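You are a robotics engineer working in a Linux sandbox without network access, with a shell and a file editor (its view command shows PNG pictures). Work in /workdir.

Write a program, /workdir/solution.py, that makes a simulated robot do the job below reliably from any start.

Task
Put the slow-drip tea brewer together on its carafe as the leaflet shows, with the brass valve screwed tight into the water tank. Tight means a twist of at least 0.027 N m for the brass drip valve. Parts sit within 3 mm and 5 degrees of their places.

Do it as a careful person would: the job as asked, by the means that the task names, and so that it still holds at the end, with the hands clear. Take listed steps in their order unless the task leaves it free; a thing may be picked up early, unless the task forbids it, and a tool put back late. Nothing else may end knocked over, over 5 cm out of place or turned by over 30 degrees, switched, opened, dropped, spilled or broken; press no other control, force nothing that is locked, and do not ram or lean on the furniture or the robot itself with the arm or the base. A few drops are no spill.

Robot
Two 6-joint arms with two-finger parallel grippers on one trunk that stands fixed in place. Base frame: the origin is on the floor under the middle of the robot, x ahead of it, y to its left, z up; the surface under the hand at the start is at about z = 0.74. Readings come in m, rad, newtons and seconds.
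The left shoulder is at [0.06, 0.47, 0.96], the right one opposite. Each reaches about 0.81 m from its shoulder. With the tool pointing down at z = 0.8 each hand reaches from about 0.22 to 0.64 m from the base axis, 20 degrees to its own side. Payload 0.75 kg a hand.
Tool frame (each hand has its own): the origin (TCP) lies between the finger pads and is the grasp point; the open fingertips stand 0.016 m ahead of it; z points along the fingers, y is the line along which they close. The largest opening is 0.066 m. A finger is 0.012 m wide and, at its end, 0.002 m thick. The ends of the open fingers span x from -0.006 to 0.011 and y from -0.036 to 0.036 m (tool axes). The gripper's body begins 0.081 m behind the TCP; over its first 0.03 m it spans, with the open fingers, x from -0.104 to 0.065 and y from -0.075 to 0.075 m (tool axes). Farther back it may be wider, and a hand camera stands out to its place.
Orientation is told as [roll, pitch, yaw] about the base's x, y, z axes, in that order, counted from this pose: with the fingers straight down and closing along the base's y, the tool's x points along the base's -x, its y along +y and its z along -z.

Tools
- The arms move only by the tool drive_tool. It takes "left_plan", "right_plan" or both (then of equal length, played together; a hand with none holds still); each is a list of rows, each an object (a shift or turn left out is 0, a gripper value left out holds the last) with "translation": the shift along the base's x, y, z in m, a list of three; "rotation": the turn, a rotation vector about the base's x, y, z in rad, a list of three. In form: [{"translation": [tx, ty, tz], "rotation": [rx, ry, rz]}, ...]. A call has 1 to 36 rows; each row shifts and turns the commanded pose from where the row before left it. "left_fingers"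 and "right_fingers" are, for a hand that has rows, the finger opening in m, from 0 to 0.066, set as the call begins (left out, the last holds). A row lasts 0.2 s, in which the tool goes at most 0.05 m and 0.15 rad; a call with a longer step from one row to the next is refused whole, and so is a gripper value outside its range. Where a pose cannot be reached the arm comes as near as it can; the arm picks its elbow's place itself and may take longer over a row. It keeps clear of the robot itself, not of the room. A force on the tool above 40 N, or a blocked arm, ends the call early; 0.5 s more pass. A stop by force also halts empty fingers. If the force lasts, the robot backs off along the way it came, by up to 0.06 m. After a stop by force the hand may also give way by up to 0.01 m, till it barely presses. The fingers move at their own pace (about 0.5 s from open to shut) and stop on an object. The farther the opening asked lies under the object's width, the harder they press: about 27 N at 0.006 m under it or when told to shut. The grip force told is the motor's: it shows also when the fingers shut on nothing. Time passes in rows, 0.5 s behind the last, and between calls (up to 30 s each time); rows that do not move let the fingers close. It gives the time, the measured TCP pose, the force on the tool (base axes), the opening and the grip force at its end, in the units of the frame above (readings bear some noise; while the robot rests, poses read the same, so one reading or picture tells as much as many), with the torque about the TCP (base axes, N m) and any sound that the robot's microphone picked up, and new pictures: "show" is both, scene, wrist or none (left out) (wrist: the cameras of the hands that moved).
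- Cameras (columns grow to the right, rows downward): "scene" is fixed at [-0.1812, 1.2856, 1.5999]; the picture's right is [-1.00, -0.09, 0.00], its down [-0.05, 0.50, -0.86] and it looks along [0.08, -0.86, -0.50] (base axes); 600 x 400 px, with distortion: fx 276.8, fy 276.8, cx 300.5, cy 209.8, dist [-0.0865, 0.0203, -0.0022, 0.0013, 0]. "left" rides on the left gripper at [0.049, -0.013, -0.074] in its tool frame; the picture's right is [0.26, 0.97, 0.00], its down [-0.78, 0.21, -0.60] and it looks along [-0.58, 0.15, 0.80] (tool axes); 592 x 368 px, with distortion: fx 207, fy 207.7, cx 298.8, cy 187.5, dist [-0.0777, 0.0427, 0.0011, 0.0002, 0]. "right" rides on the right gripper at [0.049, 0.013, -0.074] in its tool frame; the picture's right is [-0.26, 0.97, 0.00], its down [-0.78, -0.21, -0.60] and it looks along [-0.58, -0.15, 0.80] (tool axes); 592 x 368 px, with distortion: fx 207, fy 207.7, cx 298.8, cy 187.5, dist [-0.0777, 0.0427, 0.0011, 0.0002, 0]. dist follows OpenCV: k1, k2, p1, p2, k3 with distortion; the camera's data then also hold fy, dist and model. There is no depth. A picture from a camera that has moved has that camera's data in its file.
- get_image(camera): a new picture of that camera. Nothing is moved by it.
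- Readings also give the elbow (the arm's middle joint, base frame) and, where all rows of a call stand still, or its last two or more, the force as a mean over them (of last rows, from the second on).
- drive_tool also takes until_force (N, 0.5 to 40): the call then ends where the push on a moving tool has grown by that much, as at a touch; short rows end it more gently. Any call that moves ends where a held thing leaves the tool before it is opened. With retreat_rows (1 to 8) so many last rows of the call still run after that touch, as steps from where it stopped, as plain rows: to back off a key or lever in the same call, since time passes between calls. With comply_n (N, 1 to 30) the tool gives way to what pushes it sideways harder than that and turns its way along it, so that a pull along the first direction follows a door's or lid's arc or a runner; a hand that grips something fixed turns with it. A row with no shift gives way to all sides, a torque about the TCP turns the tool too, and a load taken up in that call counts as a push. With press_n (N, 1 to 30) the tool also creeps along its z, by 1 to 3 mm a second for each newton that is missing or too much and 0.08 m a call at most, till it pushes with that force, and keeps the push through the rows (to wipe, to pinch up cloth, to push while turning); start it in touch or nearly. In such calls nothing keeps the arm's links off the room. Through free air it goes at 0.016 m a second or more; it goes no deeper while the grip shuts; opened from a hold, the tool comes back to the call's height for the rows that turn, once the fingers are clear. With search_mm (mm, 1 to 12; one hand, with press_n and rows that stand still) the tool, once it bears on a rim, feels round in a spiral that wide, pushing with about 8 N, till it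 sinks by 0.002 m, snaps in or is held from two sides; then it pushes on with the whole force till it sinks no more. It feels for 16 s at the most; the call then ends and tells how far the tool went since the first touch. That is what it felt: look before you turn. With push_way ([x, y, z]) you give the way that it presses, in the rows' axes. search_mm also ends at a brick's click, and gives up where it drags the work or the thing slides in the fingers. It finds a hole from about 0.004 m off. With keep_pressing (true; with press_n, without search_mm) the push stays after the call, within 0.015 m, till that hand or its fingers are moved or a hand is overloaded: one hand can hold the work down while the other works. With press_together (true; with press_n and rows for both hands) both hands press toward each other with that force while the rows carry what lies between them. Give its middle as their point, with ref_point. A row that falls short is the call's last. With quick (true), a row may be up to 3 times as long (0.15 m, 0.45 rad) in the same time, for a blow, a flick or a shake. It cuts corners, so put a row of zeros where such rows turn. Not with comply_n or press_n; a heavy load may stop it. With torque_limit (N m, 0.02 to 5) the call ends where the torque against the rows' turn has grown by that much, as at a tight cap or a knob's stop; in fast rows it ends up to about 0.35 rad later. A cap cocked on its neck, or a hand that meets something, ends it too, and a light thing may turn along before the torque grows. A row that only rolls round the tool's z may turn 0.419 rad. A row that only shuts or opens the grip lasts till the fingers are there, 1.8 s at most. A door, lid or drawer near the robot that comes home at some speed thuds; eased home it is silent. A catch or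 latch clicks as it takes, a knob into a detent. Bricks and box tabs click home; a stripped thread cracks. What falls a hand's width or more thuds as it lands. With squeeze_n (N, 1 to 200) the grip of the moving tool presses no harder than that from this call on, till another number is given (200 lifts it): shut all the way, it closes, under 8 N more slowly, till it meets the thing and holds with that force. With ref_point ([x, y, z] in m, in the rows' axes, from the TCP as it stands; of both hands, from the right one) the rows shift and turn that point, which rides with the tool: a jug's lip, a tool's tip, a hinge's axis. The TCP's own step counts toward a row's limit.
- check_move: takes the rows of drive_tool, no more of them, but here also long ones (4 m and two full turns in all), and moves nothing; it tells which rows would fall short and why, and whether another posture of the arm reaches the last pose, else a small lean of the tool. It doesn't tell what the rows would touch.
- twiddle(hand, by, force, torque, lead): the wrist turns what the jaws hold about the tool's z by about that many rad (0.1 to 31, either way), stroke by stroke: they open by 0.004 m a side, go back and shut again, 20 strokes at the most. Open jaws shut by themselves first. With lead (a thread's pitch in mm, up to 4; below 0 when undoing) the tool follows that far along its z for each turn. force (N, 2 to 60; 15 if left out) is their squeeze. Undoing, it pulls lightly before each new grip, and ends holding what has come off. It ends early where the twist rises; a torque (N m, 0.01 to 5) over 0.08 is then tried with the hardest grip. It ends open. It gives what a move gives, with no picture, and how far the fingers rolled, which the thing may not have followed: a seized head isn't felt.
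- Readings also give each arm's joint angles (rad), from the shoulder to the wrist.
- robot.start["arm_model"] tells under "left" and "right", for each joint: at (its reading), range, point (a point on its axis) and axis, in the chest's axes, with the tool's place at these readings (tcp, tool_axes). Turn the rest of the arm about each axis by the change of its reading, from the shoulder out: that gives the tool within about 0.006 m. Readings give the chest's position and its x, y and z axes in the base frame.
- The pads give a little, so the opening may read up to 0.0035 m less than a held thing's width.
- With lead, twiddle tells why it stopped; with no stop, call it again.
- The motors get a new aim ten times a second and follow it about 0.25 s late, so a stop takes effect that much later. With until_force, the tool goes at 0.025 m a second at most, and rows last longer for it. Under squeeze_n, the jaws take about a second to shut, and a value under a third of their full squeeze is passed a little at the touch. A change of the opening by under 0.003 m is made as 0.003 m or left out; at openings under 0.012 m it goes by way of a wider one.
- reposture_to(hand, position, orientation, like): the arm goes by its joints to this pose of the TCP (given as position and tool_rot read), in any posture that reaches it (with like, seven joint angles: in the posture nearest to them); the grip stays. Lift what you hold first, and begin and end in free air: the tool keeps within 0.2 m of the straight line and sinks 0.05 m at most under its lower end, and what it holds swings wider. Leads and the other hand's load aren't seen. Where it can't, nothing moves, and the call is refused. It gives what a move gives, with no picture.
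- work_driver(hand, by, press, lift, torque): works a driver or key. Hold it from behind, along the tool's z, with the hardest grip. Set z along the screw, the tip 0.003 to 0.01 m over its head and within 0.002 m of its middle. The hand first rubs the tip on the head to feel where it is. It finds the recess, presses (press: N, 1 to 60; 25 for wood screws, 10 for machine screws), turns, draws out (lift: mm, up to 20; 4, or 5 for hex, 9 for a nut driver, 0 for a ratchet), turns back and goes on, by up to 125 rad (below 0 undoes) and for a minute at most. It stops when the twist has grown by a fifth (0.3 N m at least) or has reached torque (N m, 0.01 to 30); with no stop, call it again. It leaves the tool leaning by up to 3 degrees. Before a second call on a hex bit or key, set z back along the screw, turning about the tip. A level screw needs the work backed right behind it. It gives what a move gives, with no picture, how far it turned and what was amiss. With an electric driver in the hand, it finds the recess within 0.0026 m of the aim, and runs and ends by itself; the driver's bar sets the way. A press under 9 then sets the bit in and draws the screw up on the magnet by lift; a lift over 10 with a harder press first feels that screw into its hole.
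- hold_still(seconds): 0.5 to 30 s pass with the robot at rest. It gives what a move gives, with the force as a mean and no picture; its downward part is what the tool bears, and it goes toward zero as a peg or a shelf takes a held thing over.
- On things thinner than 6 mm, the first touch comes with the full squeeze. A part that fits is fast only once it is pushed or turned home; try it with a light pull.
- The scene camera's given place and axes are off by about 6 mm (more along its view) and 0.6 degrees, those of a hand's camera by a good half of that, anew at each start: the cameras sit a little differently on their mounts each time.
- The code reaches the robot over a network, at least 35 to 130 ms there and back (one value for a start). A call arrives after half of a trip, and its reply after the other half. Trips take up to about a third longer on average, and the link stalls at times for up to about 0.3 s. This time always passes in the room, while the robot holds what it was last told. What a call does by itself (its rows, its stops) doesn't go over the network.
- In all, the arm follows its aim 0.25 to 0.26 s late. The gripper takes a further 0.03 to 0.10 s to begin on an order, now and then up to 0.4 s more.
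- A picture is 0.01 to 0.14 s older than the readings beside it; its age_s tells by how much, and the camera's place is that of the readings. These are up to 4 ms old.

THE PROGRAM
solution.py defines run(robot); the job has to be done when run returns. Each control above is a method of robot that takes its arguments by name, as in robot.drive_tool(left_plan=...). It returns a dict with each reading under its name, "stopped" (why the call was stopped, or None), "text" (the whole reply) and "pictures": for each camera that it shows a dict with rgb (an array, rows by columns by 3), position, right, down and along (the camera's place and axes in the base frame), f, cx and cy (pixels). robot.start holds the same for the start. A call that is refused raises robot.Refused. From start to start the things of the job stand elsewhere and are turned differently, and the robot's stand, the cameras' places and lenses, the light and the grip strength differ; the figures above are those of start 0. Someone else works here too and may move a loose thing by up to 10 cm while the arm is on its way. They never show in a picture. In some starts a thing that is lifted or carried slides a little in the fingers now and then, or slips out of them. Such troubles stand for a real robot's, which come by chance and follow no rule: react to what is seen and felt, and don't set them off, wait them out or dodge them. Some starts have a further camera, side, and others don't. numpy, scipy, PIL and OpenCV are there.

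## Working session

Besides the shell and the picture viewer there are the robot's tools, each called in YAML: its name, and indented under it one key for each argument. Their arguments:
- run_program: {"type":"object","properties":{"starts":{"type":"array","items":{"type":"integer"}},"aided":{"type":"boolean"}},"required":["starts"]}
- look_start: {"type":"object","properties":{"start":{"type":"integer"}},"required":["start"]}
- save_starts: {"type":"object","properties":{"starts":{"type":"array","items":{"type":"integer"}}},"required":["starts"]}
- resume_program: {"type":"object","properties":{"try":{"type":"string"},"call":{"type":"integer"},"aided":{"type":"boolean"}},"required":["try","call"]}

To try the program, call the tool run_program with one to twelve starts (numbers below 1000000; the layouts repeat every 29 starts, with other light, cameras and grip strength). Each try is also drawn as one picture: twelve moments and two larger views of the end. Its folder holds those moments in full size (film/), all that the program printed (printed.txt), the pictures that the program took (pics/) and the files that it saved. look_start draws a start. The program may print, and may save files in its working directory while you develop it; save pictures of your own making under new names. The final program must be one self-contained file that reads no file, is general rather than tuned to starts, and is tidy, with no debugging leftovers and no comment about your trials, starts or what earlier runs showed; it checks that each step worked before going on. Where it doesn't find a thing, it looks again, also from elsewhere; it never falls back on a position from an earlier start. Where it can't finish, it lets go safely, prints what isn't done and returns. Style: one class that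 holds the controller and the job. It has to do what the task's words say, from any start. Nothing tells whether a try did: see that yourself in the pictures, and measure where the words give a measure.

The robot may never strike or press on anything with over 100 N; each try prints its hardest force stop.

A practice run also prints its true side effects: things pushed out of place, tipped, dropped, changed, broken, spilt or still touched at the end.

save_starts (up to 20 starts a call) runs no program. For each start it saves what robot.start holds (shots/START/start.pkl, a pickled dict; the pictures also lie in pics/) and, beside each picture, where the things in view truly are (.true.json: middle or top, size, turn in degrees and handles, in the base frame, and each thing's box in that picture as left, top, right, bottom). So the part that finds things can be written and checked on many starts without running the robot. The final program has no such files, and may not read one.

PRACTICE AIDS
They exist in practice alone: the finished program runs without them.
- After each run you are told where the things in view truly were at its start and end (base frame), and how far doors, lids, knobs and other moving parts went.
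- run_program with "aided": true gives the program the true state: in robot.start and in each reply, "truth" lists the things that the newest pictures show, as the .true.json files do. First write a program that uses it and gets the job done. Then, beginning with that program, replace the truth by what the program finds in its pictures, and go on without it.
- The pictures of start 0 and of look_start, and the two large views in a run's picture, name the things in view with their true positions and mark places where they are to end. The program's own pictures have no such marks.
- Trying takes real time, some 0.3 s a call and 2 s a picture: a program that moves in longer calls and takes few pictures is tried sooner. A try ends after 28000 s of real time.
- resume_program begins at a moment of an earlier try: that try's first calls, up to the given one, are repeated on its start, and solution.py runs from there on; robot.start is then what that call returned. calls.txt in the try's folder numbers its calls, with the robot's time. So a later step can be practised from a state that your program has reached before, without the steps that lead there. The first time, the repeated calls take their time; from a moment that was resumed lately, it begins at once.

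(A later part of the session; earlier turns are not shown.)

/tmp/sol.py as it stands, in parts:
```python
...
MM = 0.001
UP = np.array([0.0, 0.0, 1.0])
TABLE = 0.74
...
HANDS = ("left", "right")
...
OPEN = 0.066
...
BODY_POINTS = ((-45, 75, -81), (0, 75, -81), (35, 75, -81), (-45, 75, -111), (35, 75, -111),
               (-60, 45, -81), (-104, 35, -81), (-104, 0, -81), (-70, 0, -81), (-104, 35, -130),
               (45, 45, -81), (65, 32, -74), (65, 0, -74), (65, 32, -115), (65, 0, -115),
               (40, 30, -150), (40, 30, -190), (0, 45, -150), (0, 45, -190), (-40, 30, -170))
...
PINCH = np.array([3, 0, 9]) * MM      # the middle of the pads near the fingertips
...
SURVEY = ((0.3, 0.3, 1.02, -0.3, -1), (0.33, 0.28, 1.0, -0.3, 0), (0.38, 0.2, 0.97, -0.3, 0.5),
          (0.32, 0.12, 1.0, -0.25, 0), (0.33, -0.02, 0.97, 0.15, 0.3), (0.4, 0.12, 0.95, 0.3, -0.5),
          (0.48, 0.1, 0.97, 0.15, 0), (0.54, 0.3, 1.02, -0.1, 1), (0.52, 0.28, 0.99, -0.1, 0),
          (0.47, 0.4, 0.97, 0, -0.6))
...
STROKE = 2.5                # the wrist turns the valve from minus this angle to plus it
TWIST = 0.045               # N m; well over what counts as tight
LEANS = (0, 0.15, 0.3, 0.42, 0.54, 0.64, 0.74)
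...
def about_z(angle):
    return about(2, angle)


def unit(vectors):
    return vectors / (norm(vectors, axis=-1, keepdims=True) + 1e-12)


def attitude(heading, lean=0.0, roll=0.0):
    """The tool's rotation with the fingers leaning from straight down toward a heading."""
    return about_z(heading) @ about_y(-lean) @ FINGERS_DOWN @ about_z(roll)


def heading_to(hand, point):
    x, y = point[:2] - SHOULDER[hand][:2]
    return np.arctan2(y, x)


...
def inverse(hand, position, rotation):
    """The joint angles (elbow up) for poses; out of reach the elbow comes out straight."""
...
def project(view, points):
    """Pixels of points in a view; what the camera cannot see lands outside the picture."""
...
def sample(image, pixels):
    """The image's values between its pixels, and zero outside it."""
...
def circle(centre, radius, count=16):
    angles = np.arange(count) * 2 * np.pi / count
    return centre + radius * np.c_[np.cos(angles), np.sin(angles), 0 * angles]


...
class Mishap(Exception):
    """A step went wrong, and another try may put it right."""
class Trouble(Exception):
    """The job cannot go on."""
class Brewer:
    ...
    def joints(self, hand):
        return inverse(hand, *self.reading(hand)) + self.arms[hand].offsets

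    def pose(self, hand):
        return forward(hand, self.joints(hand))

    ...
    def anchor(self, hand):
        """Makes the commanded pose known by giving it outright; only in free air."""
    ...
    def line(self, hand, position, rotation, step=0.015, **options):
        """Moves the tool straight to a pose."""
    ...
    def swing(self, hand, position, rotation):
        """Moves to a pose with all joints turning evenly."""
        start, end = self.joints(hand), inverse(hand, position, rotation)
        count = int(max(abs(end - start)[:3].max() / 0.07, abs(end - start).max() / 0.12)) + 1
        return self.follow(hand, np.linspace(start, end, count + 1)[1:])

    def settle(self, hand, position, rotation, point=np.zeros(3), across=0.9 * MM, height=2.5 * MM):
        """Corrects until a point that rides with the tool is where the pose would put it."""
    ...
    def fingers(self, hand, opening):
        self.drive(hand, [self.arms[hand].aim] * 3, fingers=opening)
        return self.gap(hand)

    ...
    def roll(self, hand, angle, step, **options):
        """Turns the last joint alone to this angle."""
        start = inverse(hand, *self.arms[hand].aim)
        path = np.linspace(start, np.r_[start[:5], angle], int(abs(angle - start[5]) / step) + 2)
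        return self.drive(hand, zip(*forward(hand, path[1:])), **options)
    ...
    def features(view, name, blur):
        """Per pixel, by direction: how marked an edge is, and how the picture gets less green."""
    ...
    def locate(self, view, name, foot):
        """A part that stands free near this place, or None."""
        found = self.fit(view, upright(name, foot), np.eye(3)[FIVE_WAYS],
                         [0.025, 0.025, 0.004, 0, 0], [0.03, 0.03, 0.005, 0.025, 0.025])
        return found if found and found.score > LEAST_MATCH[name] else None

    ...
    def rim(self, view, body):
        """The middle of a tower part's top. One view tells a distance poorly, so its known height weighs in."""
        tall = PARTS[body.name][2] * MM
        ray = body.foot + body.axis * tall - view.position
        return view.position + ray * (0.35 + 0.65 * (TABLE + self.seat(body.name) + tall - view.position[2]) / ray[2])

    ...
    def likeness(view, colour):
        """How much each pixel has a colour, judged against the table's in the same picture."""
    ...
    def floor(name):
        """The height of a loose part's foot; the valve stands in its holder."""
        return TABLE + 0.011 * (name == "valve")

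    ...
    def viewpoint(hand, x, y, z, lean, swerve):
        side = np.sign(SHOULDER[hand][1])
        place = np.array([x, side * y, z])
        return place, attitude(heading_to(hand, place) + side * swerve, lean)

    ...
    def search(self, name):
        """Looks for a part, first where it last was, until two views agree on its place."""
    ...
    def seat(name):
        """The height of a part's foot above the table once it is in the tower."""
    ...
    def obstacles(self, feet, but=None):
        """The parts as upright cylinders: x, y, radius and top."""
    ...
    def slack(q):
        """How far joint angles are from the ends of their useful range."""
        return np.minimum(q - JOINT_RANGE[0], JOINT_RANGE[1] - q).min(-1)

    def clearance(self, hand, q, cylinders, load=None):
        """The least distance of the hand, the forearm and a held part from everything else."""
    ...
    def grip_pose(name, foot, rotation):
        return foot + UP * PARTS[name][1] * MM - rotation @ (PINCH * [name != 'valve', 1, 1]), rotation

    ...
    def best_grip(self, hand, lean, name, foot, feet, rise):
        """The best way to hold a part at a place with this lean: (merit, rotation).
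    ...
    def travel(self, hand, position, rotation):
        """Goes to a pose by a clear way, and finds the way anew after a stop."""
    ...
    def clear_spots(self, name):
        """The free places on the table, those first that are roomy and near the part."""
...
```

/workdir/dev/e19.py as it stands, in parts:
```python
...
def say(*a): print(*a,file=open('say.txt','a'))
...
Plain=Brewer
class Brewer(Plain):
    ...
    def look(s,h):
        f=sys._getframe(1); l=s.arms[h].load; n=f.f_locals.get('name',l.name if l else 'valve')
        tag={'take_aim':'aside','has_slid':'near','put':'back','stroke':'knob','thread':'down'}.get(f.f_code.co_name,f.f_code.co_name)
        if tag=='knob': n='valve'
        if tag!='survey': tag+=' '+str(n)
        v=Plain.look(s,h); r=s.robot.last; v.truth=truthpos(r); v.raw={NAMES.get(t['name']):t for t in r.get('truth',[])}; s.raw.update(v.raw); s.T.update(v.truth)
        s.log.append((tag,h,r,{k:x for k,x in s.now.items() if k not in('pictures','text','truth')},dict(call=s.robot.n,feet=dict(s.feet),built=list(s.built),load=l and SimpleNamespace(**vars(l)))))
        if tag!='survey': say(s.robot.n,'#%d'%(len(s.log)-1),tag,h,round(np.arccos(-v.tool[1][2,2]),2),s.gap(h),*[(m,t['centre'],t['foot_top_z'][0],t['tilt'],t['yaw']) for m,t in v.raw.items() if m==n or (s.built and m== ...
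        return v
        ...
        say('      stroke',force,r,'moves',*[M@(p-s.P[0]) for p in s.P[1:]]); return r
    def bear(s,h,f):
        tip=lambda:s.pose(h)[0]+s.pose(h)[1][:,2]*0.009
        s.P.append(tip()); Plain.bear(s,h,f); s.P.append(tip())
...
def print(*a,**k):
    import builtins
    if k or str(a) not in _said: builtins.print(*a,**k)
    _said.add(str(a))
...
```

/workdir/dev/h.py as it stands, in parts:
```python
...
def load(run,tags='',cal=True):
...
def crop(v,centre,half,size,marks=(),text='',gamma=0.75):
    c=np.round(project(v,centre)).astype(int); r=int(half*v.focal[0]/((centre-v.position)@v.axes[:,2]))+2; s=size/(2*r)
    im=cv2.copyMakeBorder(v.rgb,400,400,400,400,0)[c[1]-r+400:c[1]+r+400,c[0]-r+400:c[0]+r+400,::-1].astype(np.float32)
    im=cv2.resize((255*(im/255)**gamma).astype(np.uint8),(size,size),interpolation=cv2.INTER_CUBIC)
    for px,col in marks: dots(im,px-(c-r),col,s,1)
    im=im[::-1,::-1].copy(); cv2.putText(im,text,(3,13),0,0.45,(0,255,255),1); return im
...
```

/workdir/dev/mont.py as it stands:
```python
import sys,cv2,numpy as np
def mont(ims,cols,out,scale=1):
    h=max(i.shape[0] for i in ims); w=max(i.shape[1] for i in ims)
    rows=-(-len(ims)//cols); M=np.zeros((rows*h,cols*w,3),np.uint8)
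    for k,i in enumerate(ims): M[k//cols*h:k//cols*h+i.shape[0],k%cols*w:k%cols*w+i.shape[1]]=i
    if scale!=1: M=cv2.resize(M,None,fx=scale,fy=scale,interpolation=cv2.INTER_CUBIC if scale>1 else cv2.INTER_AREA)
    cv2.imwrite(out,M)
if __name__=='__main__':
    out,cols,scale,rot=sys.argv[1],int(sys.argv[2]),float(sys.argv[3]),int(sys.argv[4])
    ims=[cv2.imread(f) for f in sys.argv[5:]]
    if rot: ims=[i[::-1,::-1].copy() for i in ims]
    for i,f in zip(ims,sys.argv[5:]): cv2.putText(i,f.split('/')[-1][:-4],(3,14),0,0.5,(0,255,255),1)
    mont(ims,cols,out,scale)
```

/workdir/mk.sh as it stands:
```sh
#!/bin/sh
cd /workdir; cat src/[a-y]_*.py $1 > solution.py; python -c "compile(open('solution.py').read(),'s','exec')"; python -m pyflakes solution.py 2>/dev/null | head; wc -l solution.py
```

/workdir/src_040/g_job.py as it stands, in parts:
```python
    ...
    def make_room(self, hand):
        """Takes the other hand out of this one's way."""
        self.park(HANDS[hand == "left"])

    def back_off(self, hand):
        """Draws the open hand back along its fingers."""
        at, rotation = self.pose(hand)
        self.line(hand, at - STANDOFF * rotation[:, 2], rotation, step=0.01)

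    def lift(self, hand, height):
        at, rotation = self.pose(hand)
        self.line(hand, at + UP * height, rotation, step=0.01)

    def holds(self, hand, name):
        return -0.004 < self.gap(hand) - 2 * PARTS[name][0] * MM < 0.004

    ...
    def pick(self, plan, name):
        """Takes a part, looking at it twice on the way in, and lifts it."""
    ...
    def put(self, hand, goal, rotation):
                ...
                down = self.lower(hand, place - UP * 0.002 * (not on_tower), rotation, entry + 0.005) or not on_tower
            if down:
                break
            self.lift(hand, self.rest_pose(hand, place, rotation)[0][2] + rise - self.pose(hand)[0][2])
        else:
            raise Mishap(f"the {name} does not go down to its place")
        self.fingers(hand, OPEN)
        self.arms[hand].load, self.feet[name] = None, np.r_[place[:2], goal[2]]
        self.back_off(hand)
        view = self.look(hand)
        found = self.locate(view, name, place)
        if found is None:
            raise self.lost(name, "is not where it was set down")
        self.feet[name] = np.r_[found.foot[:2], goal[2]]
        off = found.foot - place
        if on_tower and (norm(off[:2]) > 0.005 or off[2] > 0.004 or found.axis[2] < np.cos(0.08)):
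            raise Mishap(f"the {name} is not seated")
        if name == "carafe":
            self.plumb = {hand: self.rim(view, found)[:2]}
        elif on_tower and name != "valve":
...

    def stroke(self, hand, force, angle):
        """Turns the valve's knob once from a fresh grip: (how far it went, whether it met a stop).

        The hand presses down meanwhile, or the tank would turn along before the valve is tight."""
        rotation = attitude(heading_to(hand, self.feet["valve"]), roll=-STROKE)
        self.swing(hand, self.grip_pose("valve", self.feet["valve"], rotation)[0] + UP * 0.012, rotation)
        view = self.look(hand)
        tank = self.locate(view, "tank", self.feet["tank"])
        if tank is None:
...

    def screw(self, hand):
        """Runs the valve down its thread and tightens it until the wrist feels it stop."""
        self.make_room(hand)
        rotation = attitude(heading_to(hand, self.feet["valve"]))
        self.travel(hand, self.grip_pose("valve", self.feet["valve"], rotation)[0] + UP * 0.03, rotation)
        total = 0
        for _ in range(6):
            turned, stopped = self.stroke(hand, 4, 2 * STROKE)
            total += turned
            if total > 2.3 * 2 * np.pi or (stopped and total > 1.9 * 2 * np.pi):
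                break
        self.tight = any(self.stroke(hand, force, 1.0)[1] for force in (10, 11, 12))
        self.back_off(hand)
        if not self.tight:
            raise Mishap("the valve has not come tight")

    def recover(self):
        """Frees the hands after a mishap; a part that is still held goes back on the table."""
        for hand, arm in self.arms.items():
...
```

View /workdir/pics/m.png

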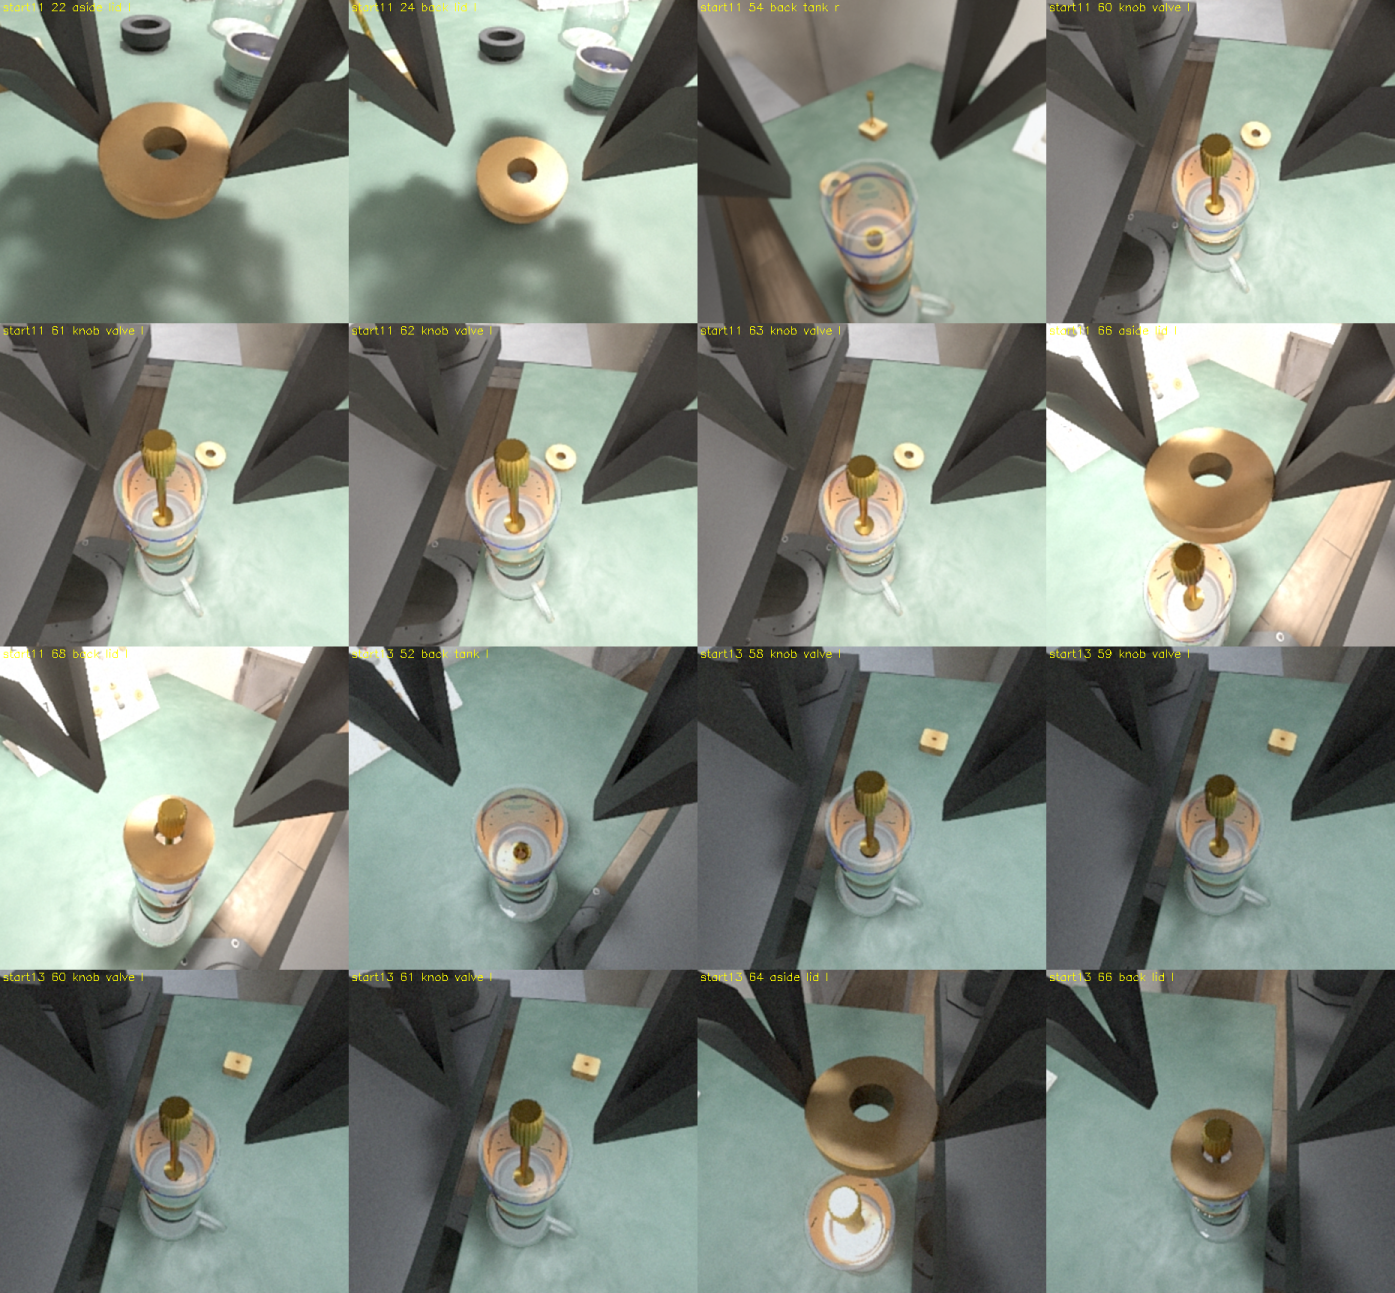

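```bash
cd /workdir/dev && cat q12.py q11.py; ls ../runs | sed 's/_.*//' | sort -u | tr '\n' ' '; timeout 500 python q12.py 0 2>&1 | tail -70
```

```text
from h import *
for run in sorted(sum([glob.glob(f'/workdir/runs/{r}_start*') for r in sys.argv[1].split(',')],[])):
    log=pickle.load(open(run+'/log.pkl','rb'))[0]; txt=open(run+'/printed.txt').read()
    for c,row,rest in re.findall(r"call (\d+) drive_tool \['in row (\d+) \(\w+ hand\): the held thing(.*)",txt):
        c=int(c); pk=[l for l in log if l[4]['call']<c and l[0][:4]=='pick'][-1]; n=pk[0].split()[1]; h=pk[1]
        R=Rotation.from_euler('xyz',pk[3][h+'_tool_rot']).as_matrix()@FINGERS_DOWN; y=R[:,1]; x=unit(np.cross(y,UP))
        get=lambda l:[t for t in l[2]['truth'] if NAMES.get(t['name'])==n]
        a=get(pk)[0]; z=[get(l)[0] for l in log if l[4]['call']>c and get(l) and l[0][:4] in('sear','pick')]
        if z: d=(np.array(z[0]['centre'])-a['centre'])*1e3; print(run[-11:],n,'lean %.2f'%np.arccos(-R[2,2]),'calls since look',c-pk[4]['call'],'row',row,'thud'*('thud' in rest),'ahead %.0f side %.0f'%(d@x,d@y),'tilt',z[0]['tilt'])
from h import *
ims=[]
for run,n in ('039_start9','basket'),('039_start12','tank'):
    b,V=load(run,'^search '+n); k=0
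    for v in V:
        t=v.raw.get(n)
        if t and t['tilt']>30 and sample(v.free,project(v,np.array(t['centre'])))>0.5 and k<6: ims.append(crop(v,np.array(t['centre']),0.07,200,text=f'{v.k} {t["tilt"]}')); k+=1
    print({a:x for a,x in t.items()} if t else None)
mont(ims,6,'/workdir/pics/m.png')
002 004 005 006 007 008 009 010 011 012 013 014 015 016 017 018 019 020 021 022 023 024 025 026 027 028 029 030 031 032 033 034 035 036 037 038 039 040 
```

```bash
cd /workdir/dev && timeout 550 python q12.py 033,034,038,039,040 2>&1 | tail -50; cd ../runs; for r in 02[2-9]* 03[0-2]*; do grep -H "left the tool" $r/printed.txt | cut -c1-140 | head -2; done | head -40; python - <<'E'
import pickle
log=pickle.load(open('/workdir/runs/039_start12/log.pkl','rb'))[0]
print([t for t in log[-1][2]['truth'] if 'tank' in t['name']])
E
```

```text
/033_start5 carafe lean 0.01 calls since look 6 row 8  ahead -27 side 4 tilt 0
034_start24 carafe lean 0.13 calls since look 7 row 1  ahead -17 side 6 tilt 0
034_start35 collar lean 0.05 calls since look 5 row 4  ahead 1 side 14 tilt 0
034_start35 collar lean 0.05 calls since look 5 row 5  ahead 10 side -15 tilt 0
034_start46 valve lean 0.01 calls since look 5 row 5  ahead 0 side -1 tilt 0
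034_start50 plate lean 0.32 calls since look 6 row 6 thud ahead 30 side -51 tilt 0
034_start55 tank lean 0.43 calls since look 5 row 4  ahead 3 side 2 tilt 0
038_start24 basket lean 0.05 calls since look 3 row 5  ahead -11 side 1 tilt 0
/038_start5 collar lean 0.02 calls since look 4 row 1  ahead -1 side -16 tilt 0
039_start12 collar lean 0.07 calls since look 3 row 5  ahead 2 side 17 tilt 0
039_start12 tank lean 0.55 calls since look 4 row 9 thud ahead 2 side 88 tilt 90
039_start14 chamber lean 0.53 calls since look 4 row 1  ahead -2 side -1 tilt 0
039_start14 plate lean 0.01 calls since look 3 row 5  ahead -1 side 3 tilt 0
039_start14 valve lean 0.01 calls since look 3 row 5  ahead -0 side 1 tilt 0
/039_start9 basket lean 0.04 calls since look 4 row 6  ahead -42 side 24 tilt 0
/039_start9 basket lean 0.04 calls since look 5 row 5  ahead 30 side 66 tilt 81
040_start19 chamber lean 0.01 calls since look 4 row 6  ahead 1 side 4 tilt 0
040_start55 tank lean 0.27 calls since look 4 row 5  ahead -1 side -0 tilt 0
040_start55 tank lean 0.27 calls since look 5 row 1  ahead -1 side -0 tilt 0
026_start2/printed.txt:  call 305 drive_tool ['stopped: stopped in row 6 (left hand): the held thing left the tool; the commanded pose is no
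[{'name': 'blue-striped water tank', 'centre': [0.358, -0.116, 0.768], 'size': [0.056, 0.056, 0.07], 'yaw': 0.0, 'tilt': 90, 'foot_top_z': [0.735, 0.802]}]
```

```bash
cd /workdir && python - <<'E'
import re
p='src/g_job.py'; s=open(p).read()
a=s.index('    def stroke(self'); b=s.index('    def screw(self')
s=s[:a]+'''    def sight_knob(self, hand, roll):
        """Looks at the tank from over the valve's knob, and gives the pose for gripping that."""
        rotation = attitude(heading_to(hand, self.feet["valve"]), roll=roll)
        self.swing(hand, self.grip_pose("valve", self.feet["valve"], rotation)[0] + UP * 0.012, rotation)
        view = self.look(hand)
        tank = self.locate(view, "tank", self.feet["tank"])
        if tank is None:
            raise Mishap("the tank is not to be seen under the hand")
        foot = self.rim(view, tank) + UP * (self.seat("valve") - self.seat("tank") - 0.072)
        for name in self.built:
            self.feet[name] = np.r_[foot[:2], self.feet[name][2]]
        return self.grip_pose("valve", foot, rotation)

    def take_knob(self, hand, at, rotation):
        self.line(hand, at, rotation)
        self.settle(hand, at, rotation, PINCH * UP, across=0.8 * MM)
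        self.fingers(hand, 0)
        if not self.holds(hand, "valve"):
            raise Mishap("the valve's knob was not between the fingers")

    def leave_knob(self, hand, at):
        self.fingers(hand, 0.028)
        self.line(hand, at + UP * 0.012, self.pose(hand)[1])
        self.fingers(hand, OPEN)
        if not self.arms[hand].anchored:
            self.anchor(hand)

    def stroke(self, hand, force, angle):
        """Turns the valve's knob once from a fresh grip: (how far it went, whether it met a stop).

        The hand presses down meanwhile, or the tank would turn along before the valve is tight."""
        at, rotation = self.sight_knob(hand, -STROKE)
        self.take_knob(hand, at, rotation)
        self.bear(hand, force)
        start = self.joints(hand)[5]
        stopped = not self.roll(hand, angle - STROKE, 0.14 if angle > 2 else 0.06, torque_limit=TWIST)
        turned = self.joints(hand)[5] - start
        self.bear(hand, 0)
        self.leave_knob(hand, at)
        return turned, stopped

    def true_up(self, hand):
        """Shifts the upper parts within their play until the tank stands over the carafe's axis."""
        for tries_left in range(3, -1, -1):
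            at, rotation = self.sight_knob(hand, 0)
            middle = self.feet["tank"][:2]
            self.drift = middle - self.plumb.setdefault(hand, middle - self.drift)
            if norm(self.drift) < 0.0012 or not tries_left:
                return
            shift = -np.r_[self.drift, 0]
            x, y, _ = shift @ rotation
            rotation = rotation @ about_z(np.arctan(-x / y))
            self.swing(hand, at + UP * 0.012, rotation)
            self.take_knob(hand, at, rotation)
            # The tank goes a little too far at first, to bring the parts under it along.
            for beyond in UP * 0.002 + 0.001 * unit(shift), np.zeros(3):
                self.settle(hand, at + shift + beyond, rotation, PINCH * UP, across=0.6 * MM, height=1.5 * MM)
            self.leave_knob(hand, at + shift)

'''+s[b:]
s=s.replace('''        self.back_off(hand)
        if not self.tight:
            raise Mishap("the valve has not come tight")
''','''        if not self.tight:
            raise Mishap("the valve has not come tight")
        self.true_up(hand)
        self.back_off(hand)
''')
open(p,'w').write(s)
p='dev/e19.py'; s=open(p).read()
s=s.replace("'stroke':'knob'","'sight_knob':'knob'")
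s=s.replace("    def bear(s,h,f):","""    def sight_knob(s,h,roll):
        r=Plain.sight_knob(s,h,roll)
        if s.T and not roll: say('   TRUE est',(s.feet['tank'][:2]-s.plumb.get(h,0))*1e3,*[(s.T[m]-s.T['carafe'])[:2]*1e3 for m in s.built[1:]])
        return r
    def bear(s,h,f):""")
open(p,'w').write(s)
E
cat > dev/e20.py <<'E'

# ---- fixture: lay parts on their sides
def lay(s,name,rng):
    for _ in range(3):
        try:
            if name in s.missing: s.search(name)
            best=None
            for h in HANDS:
                for lean in LEANS[:4]:
                    m,R=s.best_grip(h,lean,name,s.feet[name],s.feet,0.03)
                    if m>(best[0] if best else 0): best=m,h,lean,R
            if not best: return print('cannot take',name)
            _,h,lean,R=best; s.make_room(h); s.pick(SimpleNamespace(hand=h,lean=lean,pick=R),name)
            load=s.arms[h].load
            if name=='valve': s.lift(h,0.02)
            spots=s.clear_spots(name)[:25]
            for k in range(300):
                foot=spots[rng.integers(len(spots))]; R=attitude(rng.uniform(-np.pi,np.pi),lean+rng.choice([0.85,-0.85]))
                at=foot+UP*(0.03 if name!='valve' else 0.012)-R@load.foot; q=inverse(h,np.array([at,at-0.05*R[:,2],at+UP*0.04]),R)
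                if s.slack(q).min()>0.1 and s.clearance(h,q,s.obstacles(s.feet,name)).min()>0.02 and (at+np.array(BODY_POINTS)@R.T*MM)[:,2].min()>TABLE+0.015: break
            s.travel(h,at+UP*0.04,R); s.line(h,at,R); s.fingers(h,OPEN); s.arms[h].load=None; s.back_off(h); s.lift(h,0.04)
            s.feet[name]=np.r_[(foot+0.04*(R@load.axis))[:2],s.floor(name)]; s.missing.add(name); return
        except Mishap as e:
            print('fixture:',e); s.recover()
_survey=Brewer.survey
def survey(s):
    _survey(s); s.holder=s.feet['valve']; s.site=np.array([0.,0.]); rng=np.random.default_rng(int(1e4*s.robot.start['left_position'][0]))
    for name in LAY(rng): lay(s,name,rng)
    s.site=None; print('laid down at call',s.robot.n)
    if DATA:
        for h in HANDS:
            s.make_room(h)
            for row in SURVEY: s.travel(h,*s.viewpoint(h,*row)); s.look(h); s.log[-1]=('lying',)+s.log[-1][1:]
        raise Trouble('data')
Brewer.survey=survey
E
cat > dev/e21.py <<'E'
DATA=True; LAY=lambda rng:['tank','chamber','basket','valve']
E
./mk.sh "dev/e19.py dev/e20.py dev/e21.py"; python - <<'E'
import pickle
s=pickle.load(open('/workdir/runs/040_start3/log.pkl','rb'))[2]
for j in s['arm_model']['left']['joints'] if 'joints' in s['arm_model']['left'] else s['arm_model']['left'].items(): print(str(j)[:200])
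E
```

```text
1427 solution.py
('at', [1.06622, 0.37333, 0.0, 1.07303, 0.00087, 1.70658, 1.065])
('range', [[-3.05433, 3.05433], [-1.81514, 1.22173], [0.0, 0.0], [0.03491, 3.10669], [-3.05433, 3.05433], [-1.8326, 2.19911], [-3.05433, 3.05433]])
('point', [[0.06, 0.47, -0.0481], [0.06, 0.47, 0.0], [0.06, 0.47, 0.0], [0.1397, 0.3257, 0.2576], [0.2357, 0.152, 0.2825], [0.2836, 0.0651, 0.2949], [0.283, 0.0661, 0.1902]])
('axis', [[0.0, 0.0, -1.0], [0.8754, 0.4835, 0.0], [0.0, 0.0, 0.0], [0.8754, 0.4835, 0.0], [-0.4797, 0.8686, -0.1242], [0.8754, 0.4834, -0.0009], [0.0063, -0.0094, 0.9999]])
('slides', [False, False, False, False, False, False, False])
('tcp', [0.2825, 0.067, 0.0952])
('tool_axes', [[-1.0, 0.0005, 0.0055], [0.0005, 1.0, 0.0094], [-0.0055, 0.0094, -0.9999]])
```

run_program:
  starts: [20,21,22,23,25,26]
  aided: true

```text
start 20: the program ran to its end; ended at 343 s after 200 calls; force stops 0; side effects: none; picture: runs/041_start20/film.png
truly, at the start (base frame, m): glass carafe middle [0.35, 0.154, 0.784], turned 149.0 degrees; black collar middle [0.397, 0.02, 0.753], turned 115.0 degrees; short glass chamber middle [0.296, -0.289, 0.769], turned 12.0 degrees; steel flower basket middle [0.425, 0.388, 0.763], turned -176.0 degrees; copper shower plate middle [0.49, -0.217, 0.75], turned 139.0 degrees; blue-striped water tank middle [0.352, -0.122, 0.775], turned 130.0 degrees; bamboo lid middle [0.508, 0.202, 0.749], turned 119.0 degrees; brass drip valve middle [0.345, 0.298, 0.803], turned -64.0 degrees; bamboo valve holder middle [0.345, 0.298, 0.751], turned -64.0 degrees
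truly, at the end (base frame, m): glass carafe middle [0.35, 0.154, 0.784], turned 149.0 degrees; black collar middle [0.397, 0.02, 0.753], turned 115.0 degrees; short glass chamber middle [0.377, -0.298, 0.769], turned -107.0 degrees; steel flower basket middle [0.479, 0.332, 0.766], turned -3.0 degrees; copper shower plate middle [0.49, -0.217, 0.75], turned 139.0 degrees; blue-striped water tank middle [0.362, -0.105, 0.778], turned 83.0 degrees; bamboo lid middle [0.508, 0.202, 0.749], turned 119.0 degrees; brass drip valve middle [0.334, 0.485, 0.748], turned -18.0 degrees; bamboo valve holder middle [0.344, 0.298, 0.751], turned -64.0 degrees
fixture: the tank is not where it was
laid down at call 137
Stopped: data. Not done: placing the carafe, placing the collar, placing the chamber, placing the basket, placing the plate, placing the tank, placing the valve, placing the lid, tightening the valve.
aims 0 off [  33. -126.] [  13. -444.] [115. 186.] [ 126. -363.] [  -2. -251.] [-30. 339.] [144.  56.]

start 21: the program ran to its end; ended at 302 s after 186 calls; force stops 0; side effects: none; picture: runs/041_start21/film.png
truly, at the start (base frame, m): glass carafe middle [0.476, -0.009, 0.784], turned 67.0 degrees; black collar middle [0.343, -0.112, 0.753], turned -3.0 degrees; short glass chamber middle [0.329, -0.005, 0.769], turned -79.0 degrees; steel flower basket middle [0.394, 0.409, 0.763], turned -67.0 degrees; copper shower plate middle [0.439, -0.219, 0.75], turned -21.0 degrees; blue-striped water tank middle [0.331, -0.293, 0.775], turned -178.0 degrees; bamboo lid middle [0.369, 0.2, 0.749], turned -105.0 degrees; brass drip valve middle [0.457, 0.223, 0.803], turned -57.0 degrees; bamboo valve holder middle [0.457, 0.223, 0.751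], turned -57.0 degrees
truly, at the end (base frame, m): glass carafe middle [0.476, -0.009, 0.784], turned 67.0 degrees; black collar middle [0.343, -0.112, 0.753], turned -3.0 degrees; short glass chamber middle [0.56, 0.112, 0.769], turned -144.0 degrees; steel flower basket middle [0.381, 0.46, 0.766], turned 7.0 degrees; copper shower plate middle [0.439, -0.219, 0.75], turned -21.0 degrees; blue-striped water tank middle [0.348, -0.302, 0.777], turned 71.0 degrees; bamboo lid middle [0.369, 0.2, 0.749], turned -105.0 degrees; brass drip valve middle [0.422, 0.306, 0.748], turned 15.0 degrees
laid down at call 123
Stopped: data. Not done: placing the carafe, placing the collar, placing the chamber, placing the basket, placing the plate, placing the tank, placing the valve, placing the lid, tightening the valve.
aims 0 off [-127.  -88.] [ 90. 136.] [-89. 484.] [ -31. -195.] [-122. -278.] [-48. 330.] [-101.  224.]

start 22: the program ran to its end; ended at 368 s after 210 calls; force stops 0; side effects: none; picture: runs/041_start22/film.png
truly, at the start (base frame, m): glass carafe middle [0.606, -0.157, 0.784], turned -72.0 degrees; black collar middle [0.589, 0.226, 0.753], turned -29.0 degrees; short glass chamber middle [0.312, -0.137, 0.769], turned 159.0 degrees; steel flower basket middle [0.538, 0.01, 0.763], turned 141.0 degrees; copper shower plate middle [0.319, -0.256, 0.75], turned -28.0 degrees; blue-striped water tank middle [0.437, -0.191, 0.775], turned -148.0 degrees; bamboo lid middle [0.362, 0.118, 0.749], turned 139.0 degrees; brass drip valve middle [0.442, 0.255, 0.803], turned -50.0 degrees; bamboo valve holder middle [0.442, 0.255, 0.751], turned -50.0 degrees
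truly, at the end (base frame, m): glass carafe middle [0.606, -0.157, 0.784], turned -72.0 degrees; black collar middle [0.589, 0.226, 0.753], turned -29.0 degrees; short glass chamber middle [0.343, -0.151, 0.769], turned -123.0 degrees; steel flower basket middle [0.56, 0.036, 0.763], turned 12.0 degrees; copper shower plate middle [0.319, -0.256, 0.75], turned -28.0 degrees; blue-striped water tank middle [0.425, -0.086, 0.777], turned 110.0 degrees; bamboo lid middle [0.362, 0.118, 0.749], turned 139.0 degrees; brass drip valve middle [0.372, 0.402, 0.748], turned -39.0 degrees; pink-capped rose tube middle [0.184, 0.831, 0.798], turned 20.0 degrees; blue-capped pea flower tube middle [0.128, 0.831, 0.798], turned -25.0 degrees
  call 103 drive_tool ['in row 5 (left hand): the held thing left the tool; ']
fixture: the basket has slipped out of the fingers
laid down at call 147
Stopped: data. Not done: placing the carafe, placing the collar, placing the chamber, placing the basket, placing the plate, placing the tank, placing the valve, placing the lid, tightening the valve.
aims 0 off [-12. 367.] [-258.  -10.] [-41. 177.] [-282. -115.] [-176.   55.] [-229.  543.] [-239.  259.]

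start 23: the program ran to its end; ended at 274 s after 172 calls; force stops 0; side effects: none; picture: runs/041_start23/film.png
truly, at the start (base frame, m): glass carafe middle [0.466, 0.179, 0.784], turned -61.0 degrees; black collar middle [0.367, 0.469, 0.753], turned -71.0 degrees; short glass chamber middle [0.303, 0.014, 0.769], turned 20.0 degrees; steel flower basket middle [0.394, 0.361, 0.763], turned 150.0 degrees; copper shower plate middle [0.5, -0.041, 0.75], turned -107.0 degrees; blue-striped water tank middle [0.594, 0.041, 0.775], turned 74.0 degrees; bamboo lid middle [0.577, 0.343, 0.749], turned -83.0 degrees; brass drip valve middle [0.348, 0.256, 0.803], turned -103.0 degrees; bamboo valve holder middle [0.348, 0.256, 0.751], turned -103.0 degrees
truly, at the end (base frame, m): glass carafe middle [0.466, 0.179, 0.784], turned -61.0 degrees; black collar middle [0.367, 0.469, 0.753], turned -71.0 degrees; short glass chamber middle [0.338, -0.065, 0.772], turned -49.0 degrees; steel flower basket middle [0.451, 0.35, 0.766], turned -3.0 degrees; copper shower plate middle [0.5, -0.041, 0.75], turned -107.0 degrees; blue-striped water tank middle [0.594, 0.041, 0.775], turned 74.0 degrees; bamboo lid middle [0.577, 0.343, 0.749], turned -83.0 degrees; brass drip valve middle [0.344, 0.382, 0.748], turned -26.0 degrees; bamboo valve holder middle [0.348, 0.257, 0.751], turned -103.0 degrees
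cannot take tank
laid down at call 108
Stopped: data. Not done: placing the carafe, placing the collar, placing the chamber, placing the basket, placing the plate, placing the tank, placing the valve, placing the lid, tightening the valve.
aims 0 off [-91. 276.] [-120. -258.] [ -7. 157.] [  42. -234.] [ 136. -152.] [-114.  189.] [119. 150.]

start 25: the program ran to its end; ended at 278 s after 173 calls; force stops 0; side effects: none; picture: runs/041_start25/film.png
truly, at the start (base frame, m): glass carafe middle [0.567, 0.05, 0.784], turned 145.0 degrees; black collar middle [0.359, 0.016, 0.753], turned 169.0 degrees; short glass chamber middle [0.368, 0.178, 0.769], turned -160.0 degrees; steel flower basket middle [0.533, 0.267, 0.763], turned -24.0 degrees; copper shower plate middle [0.439, -0.178, 0.75], turned 37.0 degrees; blue-striped water tank middle [0.669, -0.116, 0.775], turned 40.0 degrees; bamboo lid middle [0.646, 0.426, 0.749], turned -38.0 degrees; brass drip valve middle [0.563, 0.41, 0.803], turned -90.0 degrees; bamboo valve holder middle [0.563, 0.41, 0.751], turned -90.0 degrees
truly, at the end (base frame, m): glass carafe middle [0.567, 0.05, 0.784], turned 145.0 degrees; black collar middle [0.359, 0.016, 0.753], turned 169.0 degrees; short glass chamber middle [0.452, 0.124, 0.769], turned -95.0 degrees; steel flower basket middle [0.446, 0.259, 0.766], turned 57.0 degrees; copper shower plate middle [0.439, -0.178, 0.75], turned 37.0 degrees; blue-striped water tank middle [0.669, -0.116, 0.775], turned 40.0 degrees; bamboo lid middle [0.646, 0.426, 0.749], turned -38.0 degrees; brass drip valve middle [0.447, 0.467, 0.748], turned -2.0 degrees; bamboo valve holder middle [0.561, 0.41, 0.751], turned -90.0 degrees
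cannot take tank
laid down at call 109
Stopped: data. Not done: placing the carafe, placing the collar, placing the chamber, placing the basket, placing the plate, placing the tank, placing the valve, placing the lid, tightening the valve.
aims 0 off [-222.  -25.] [-129.   83.] [-135.  218.] [-142. -219.] [  88. -157.] [-134.  426.] [ 65. 385.]

start 26: the program ran to its end; ended at 304 s after 189 calls; force stops 0; side effects: db valve on the floor; picture: runs/041_start26/film.png
truly, at the start (base frame, m): glass carafe middle [0.454, -0.026, 0.784], turned 35.0 degrees; black collar middle [0.542, 0.176, 0.753], turned 161.0 degrees; short glass chamber middle [0.325, -0.332, 0.769], turned -94.0 degrees; steel flower basket middle [0.454, -0.144, 0.763], turned -7.0 degrees; copper shower plate middle [0.607, -0.192, 0.75], turned 67.0 degrees; blue-striped water tank middle [0.357, -0.178, 0.775], turned 45.0 degrees; bamboo lid middle [0.631, 0.312, 0.749], turned 22.0 degrees; brass drip valve middle [0.337, 0.222, 0.803], turned -93.0 degrees; bamboo valve holder middle [0.337, 0.222, 0.751], turned -93.0 degrees
truly, at the end (base frame, m): glass carafe middle [0.454, -0.026, 0.784], turned 35.0 degrees; black collar middle [0.542, 0.176, 0.753], turned 161.0 degrees; short glass chamber middle [0.404, -0.304, 0.772], turned 150.0 degrees; steel flower basket middle [0.495, -0.192, 0.766], turned -145.0 degrees; copper shower plate middle [0.607, -0.192, 0.75], turned 67.0 degrees; blue-striped water tank middle [0.29, -0.159, 0.778], turned 164.0 degrees; bamboo lid middle [0.631, 0.312, 0.749], turned 22.0 degrees; brass drip valve middle [0.151, 0.501, 0.008], turned -166.0 degrees
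  call 125 drive_tool ['heard thud, thud']
laid down at call 126
Stopped: data. Not done: placing the carafe, placing the collar, placing the chamber, placing the basket, placing the plate, placing the tank, placing the valve, placing the lid, tightening the valve.
aims 0 off [102. 211.] [ -36. -269.] [  55. -157.] [ 167. -157.] [-150. -124.] [191. 347.]
```

```bash
cd /workdir/dev && cat > q11.py <<'E'
from h import *
ims=[]
for run in ['041_start%d'%i for i in (20,21,23,26)]:
    b,V=load(run,'^lying')
    for n in 'tank','chamber','basket','valve':
        vs=[v for v in V if n in v.raw and v.raw[n]['tilt']>30 and v.raw[n]['centre'][2]>0.7 and sample(v.free,project(v,circle(np.array(v.raw[n]['centre']),0.03))).min()>0.5]
        vs.sort(key=lambda v:norm(v.position-v.raw[n]['centre']))
        if vs: print(run,n,vs[0].raw[n]['tilt'],vs[0].raw[n]['yaw'],len(vs))
        for v in vs[:2]: ims.append(crop(v,np.array(v.raw[n]['centre']),0.065,170,text=f'{run[-2:]} {n} {v.raw[n]["tilt"]}'))
mont(ims,8,'/workdir/pics/m.png')
E
timeout 300 python q11.py
```

```text
041_start20 tank 48 83.0 4
041_start20 basket 81 -3.0 7
041_start20 valve 90 -18.0 3
041_start21 tank 49 71.0 4
041_start21 basket 81 7.0 3
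041_start21 valve 90 15.0 6
041_start23 chamber 43 -49.0 6
041_start23 basket 81 -3.0 5
041_start23 valve 90 -26.0 4
041_start26 tank 48 164.0 5
041_start26 chamber 43 150.0 6
041_start26 basket 81 -145.0 8
```

View /workdir/pics/m.png

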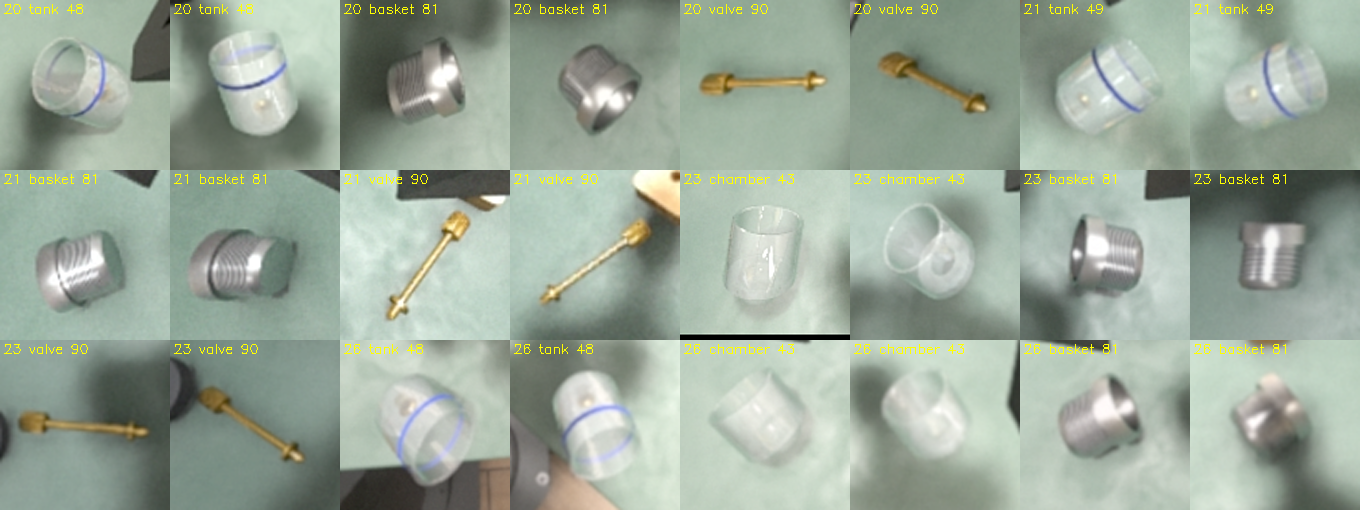

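```bash
cd /workdir/dev && cat > q13.py <<'E'
from h import *
import collections
C=collections.defaultdict(list)
for run,tag in [('041_start%d'%i,'^lying') for i in (20,21,22,23,25,26)]+[('039_start9','^search basket'),('039_start12','^search tank')]:
    b,V=load(run,tag)
    for v in V:
        b.likeness(v,'table')
        for n in 'tank','chamber','basket','valve':
            t=v.raw.get(n)
            if not t or t['tilt']<30 or t['centre'][2]<0.7: continue
            c=np.array(t['centre'])
            if norm(c-v.position)>0.45 or sample(v.free,project(v,circle(c,0.03))).min()<0.5: continue
            pts=np.vstack([circle(c,r) for r in ((0.006,0.012,0.018) if n!='valve' else (0.0005,))])
            C[n].append(sample(v.features['hues'],project(v,pts)))
np.set_printoptions(precision=2)
for n,A in C.items():
    M=np.array([np.median(a,0) for a in A]); print(n,len(A),'all',np.percentile(np.vstack(A),[10,50,90],0).T.tolist().__repr__()[:0],*np.percentile(np.vstack(A),[10,50,90],0).T,'medians',*np.percentile(M,[0,50,100],0).T)
E
timeout 300 python q13.py
```

```text
basket 29 all  [0.1  0.15 0.17] [0.04 0.09 0.12] [-0.47 -0.02  0.34] medians [0.12 0.15 0.17] [0.04 0.09 0.12] [-0.61 -0.    0.25]
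valve 18 all  [0.05 0.15 0.28] [-0.38 -0.18  0.02] [-0.4  -0.14  0.12] medians [0.02 0.14 0.31] [-0.43 -0.2   0.04] [-0.47 -0.14  0.15]
tank 28 all  [0.06 0.1  0.13] [0.03 0.07 0.18] [-0.09  0.15  0.32] medians [0.08 0.1  0.14] [0.02 0.08 0.09] [-0.04  0.16  0.35]
chamber 10 all  [0.07 0.09 0.11] [0.05 0.06 0.08] [0.02 0.13 0.22] medians [0.07 0.1  0.11] [0.05 0.06 0.07] [0.02 0.14 0.22]
```

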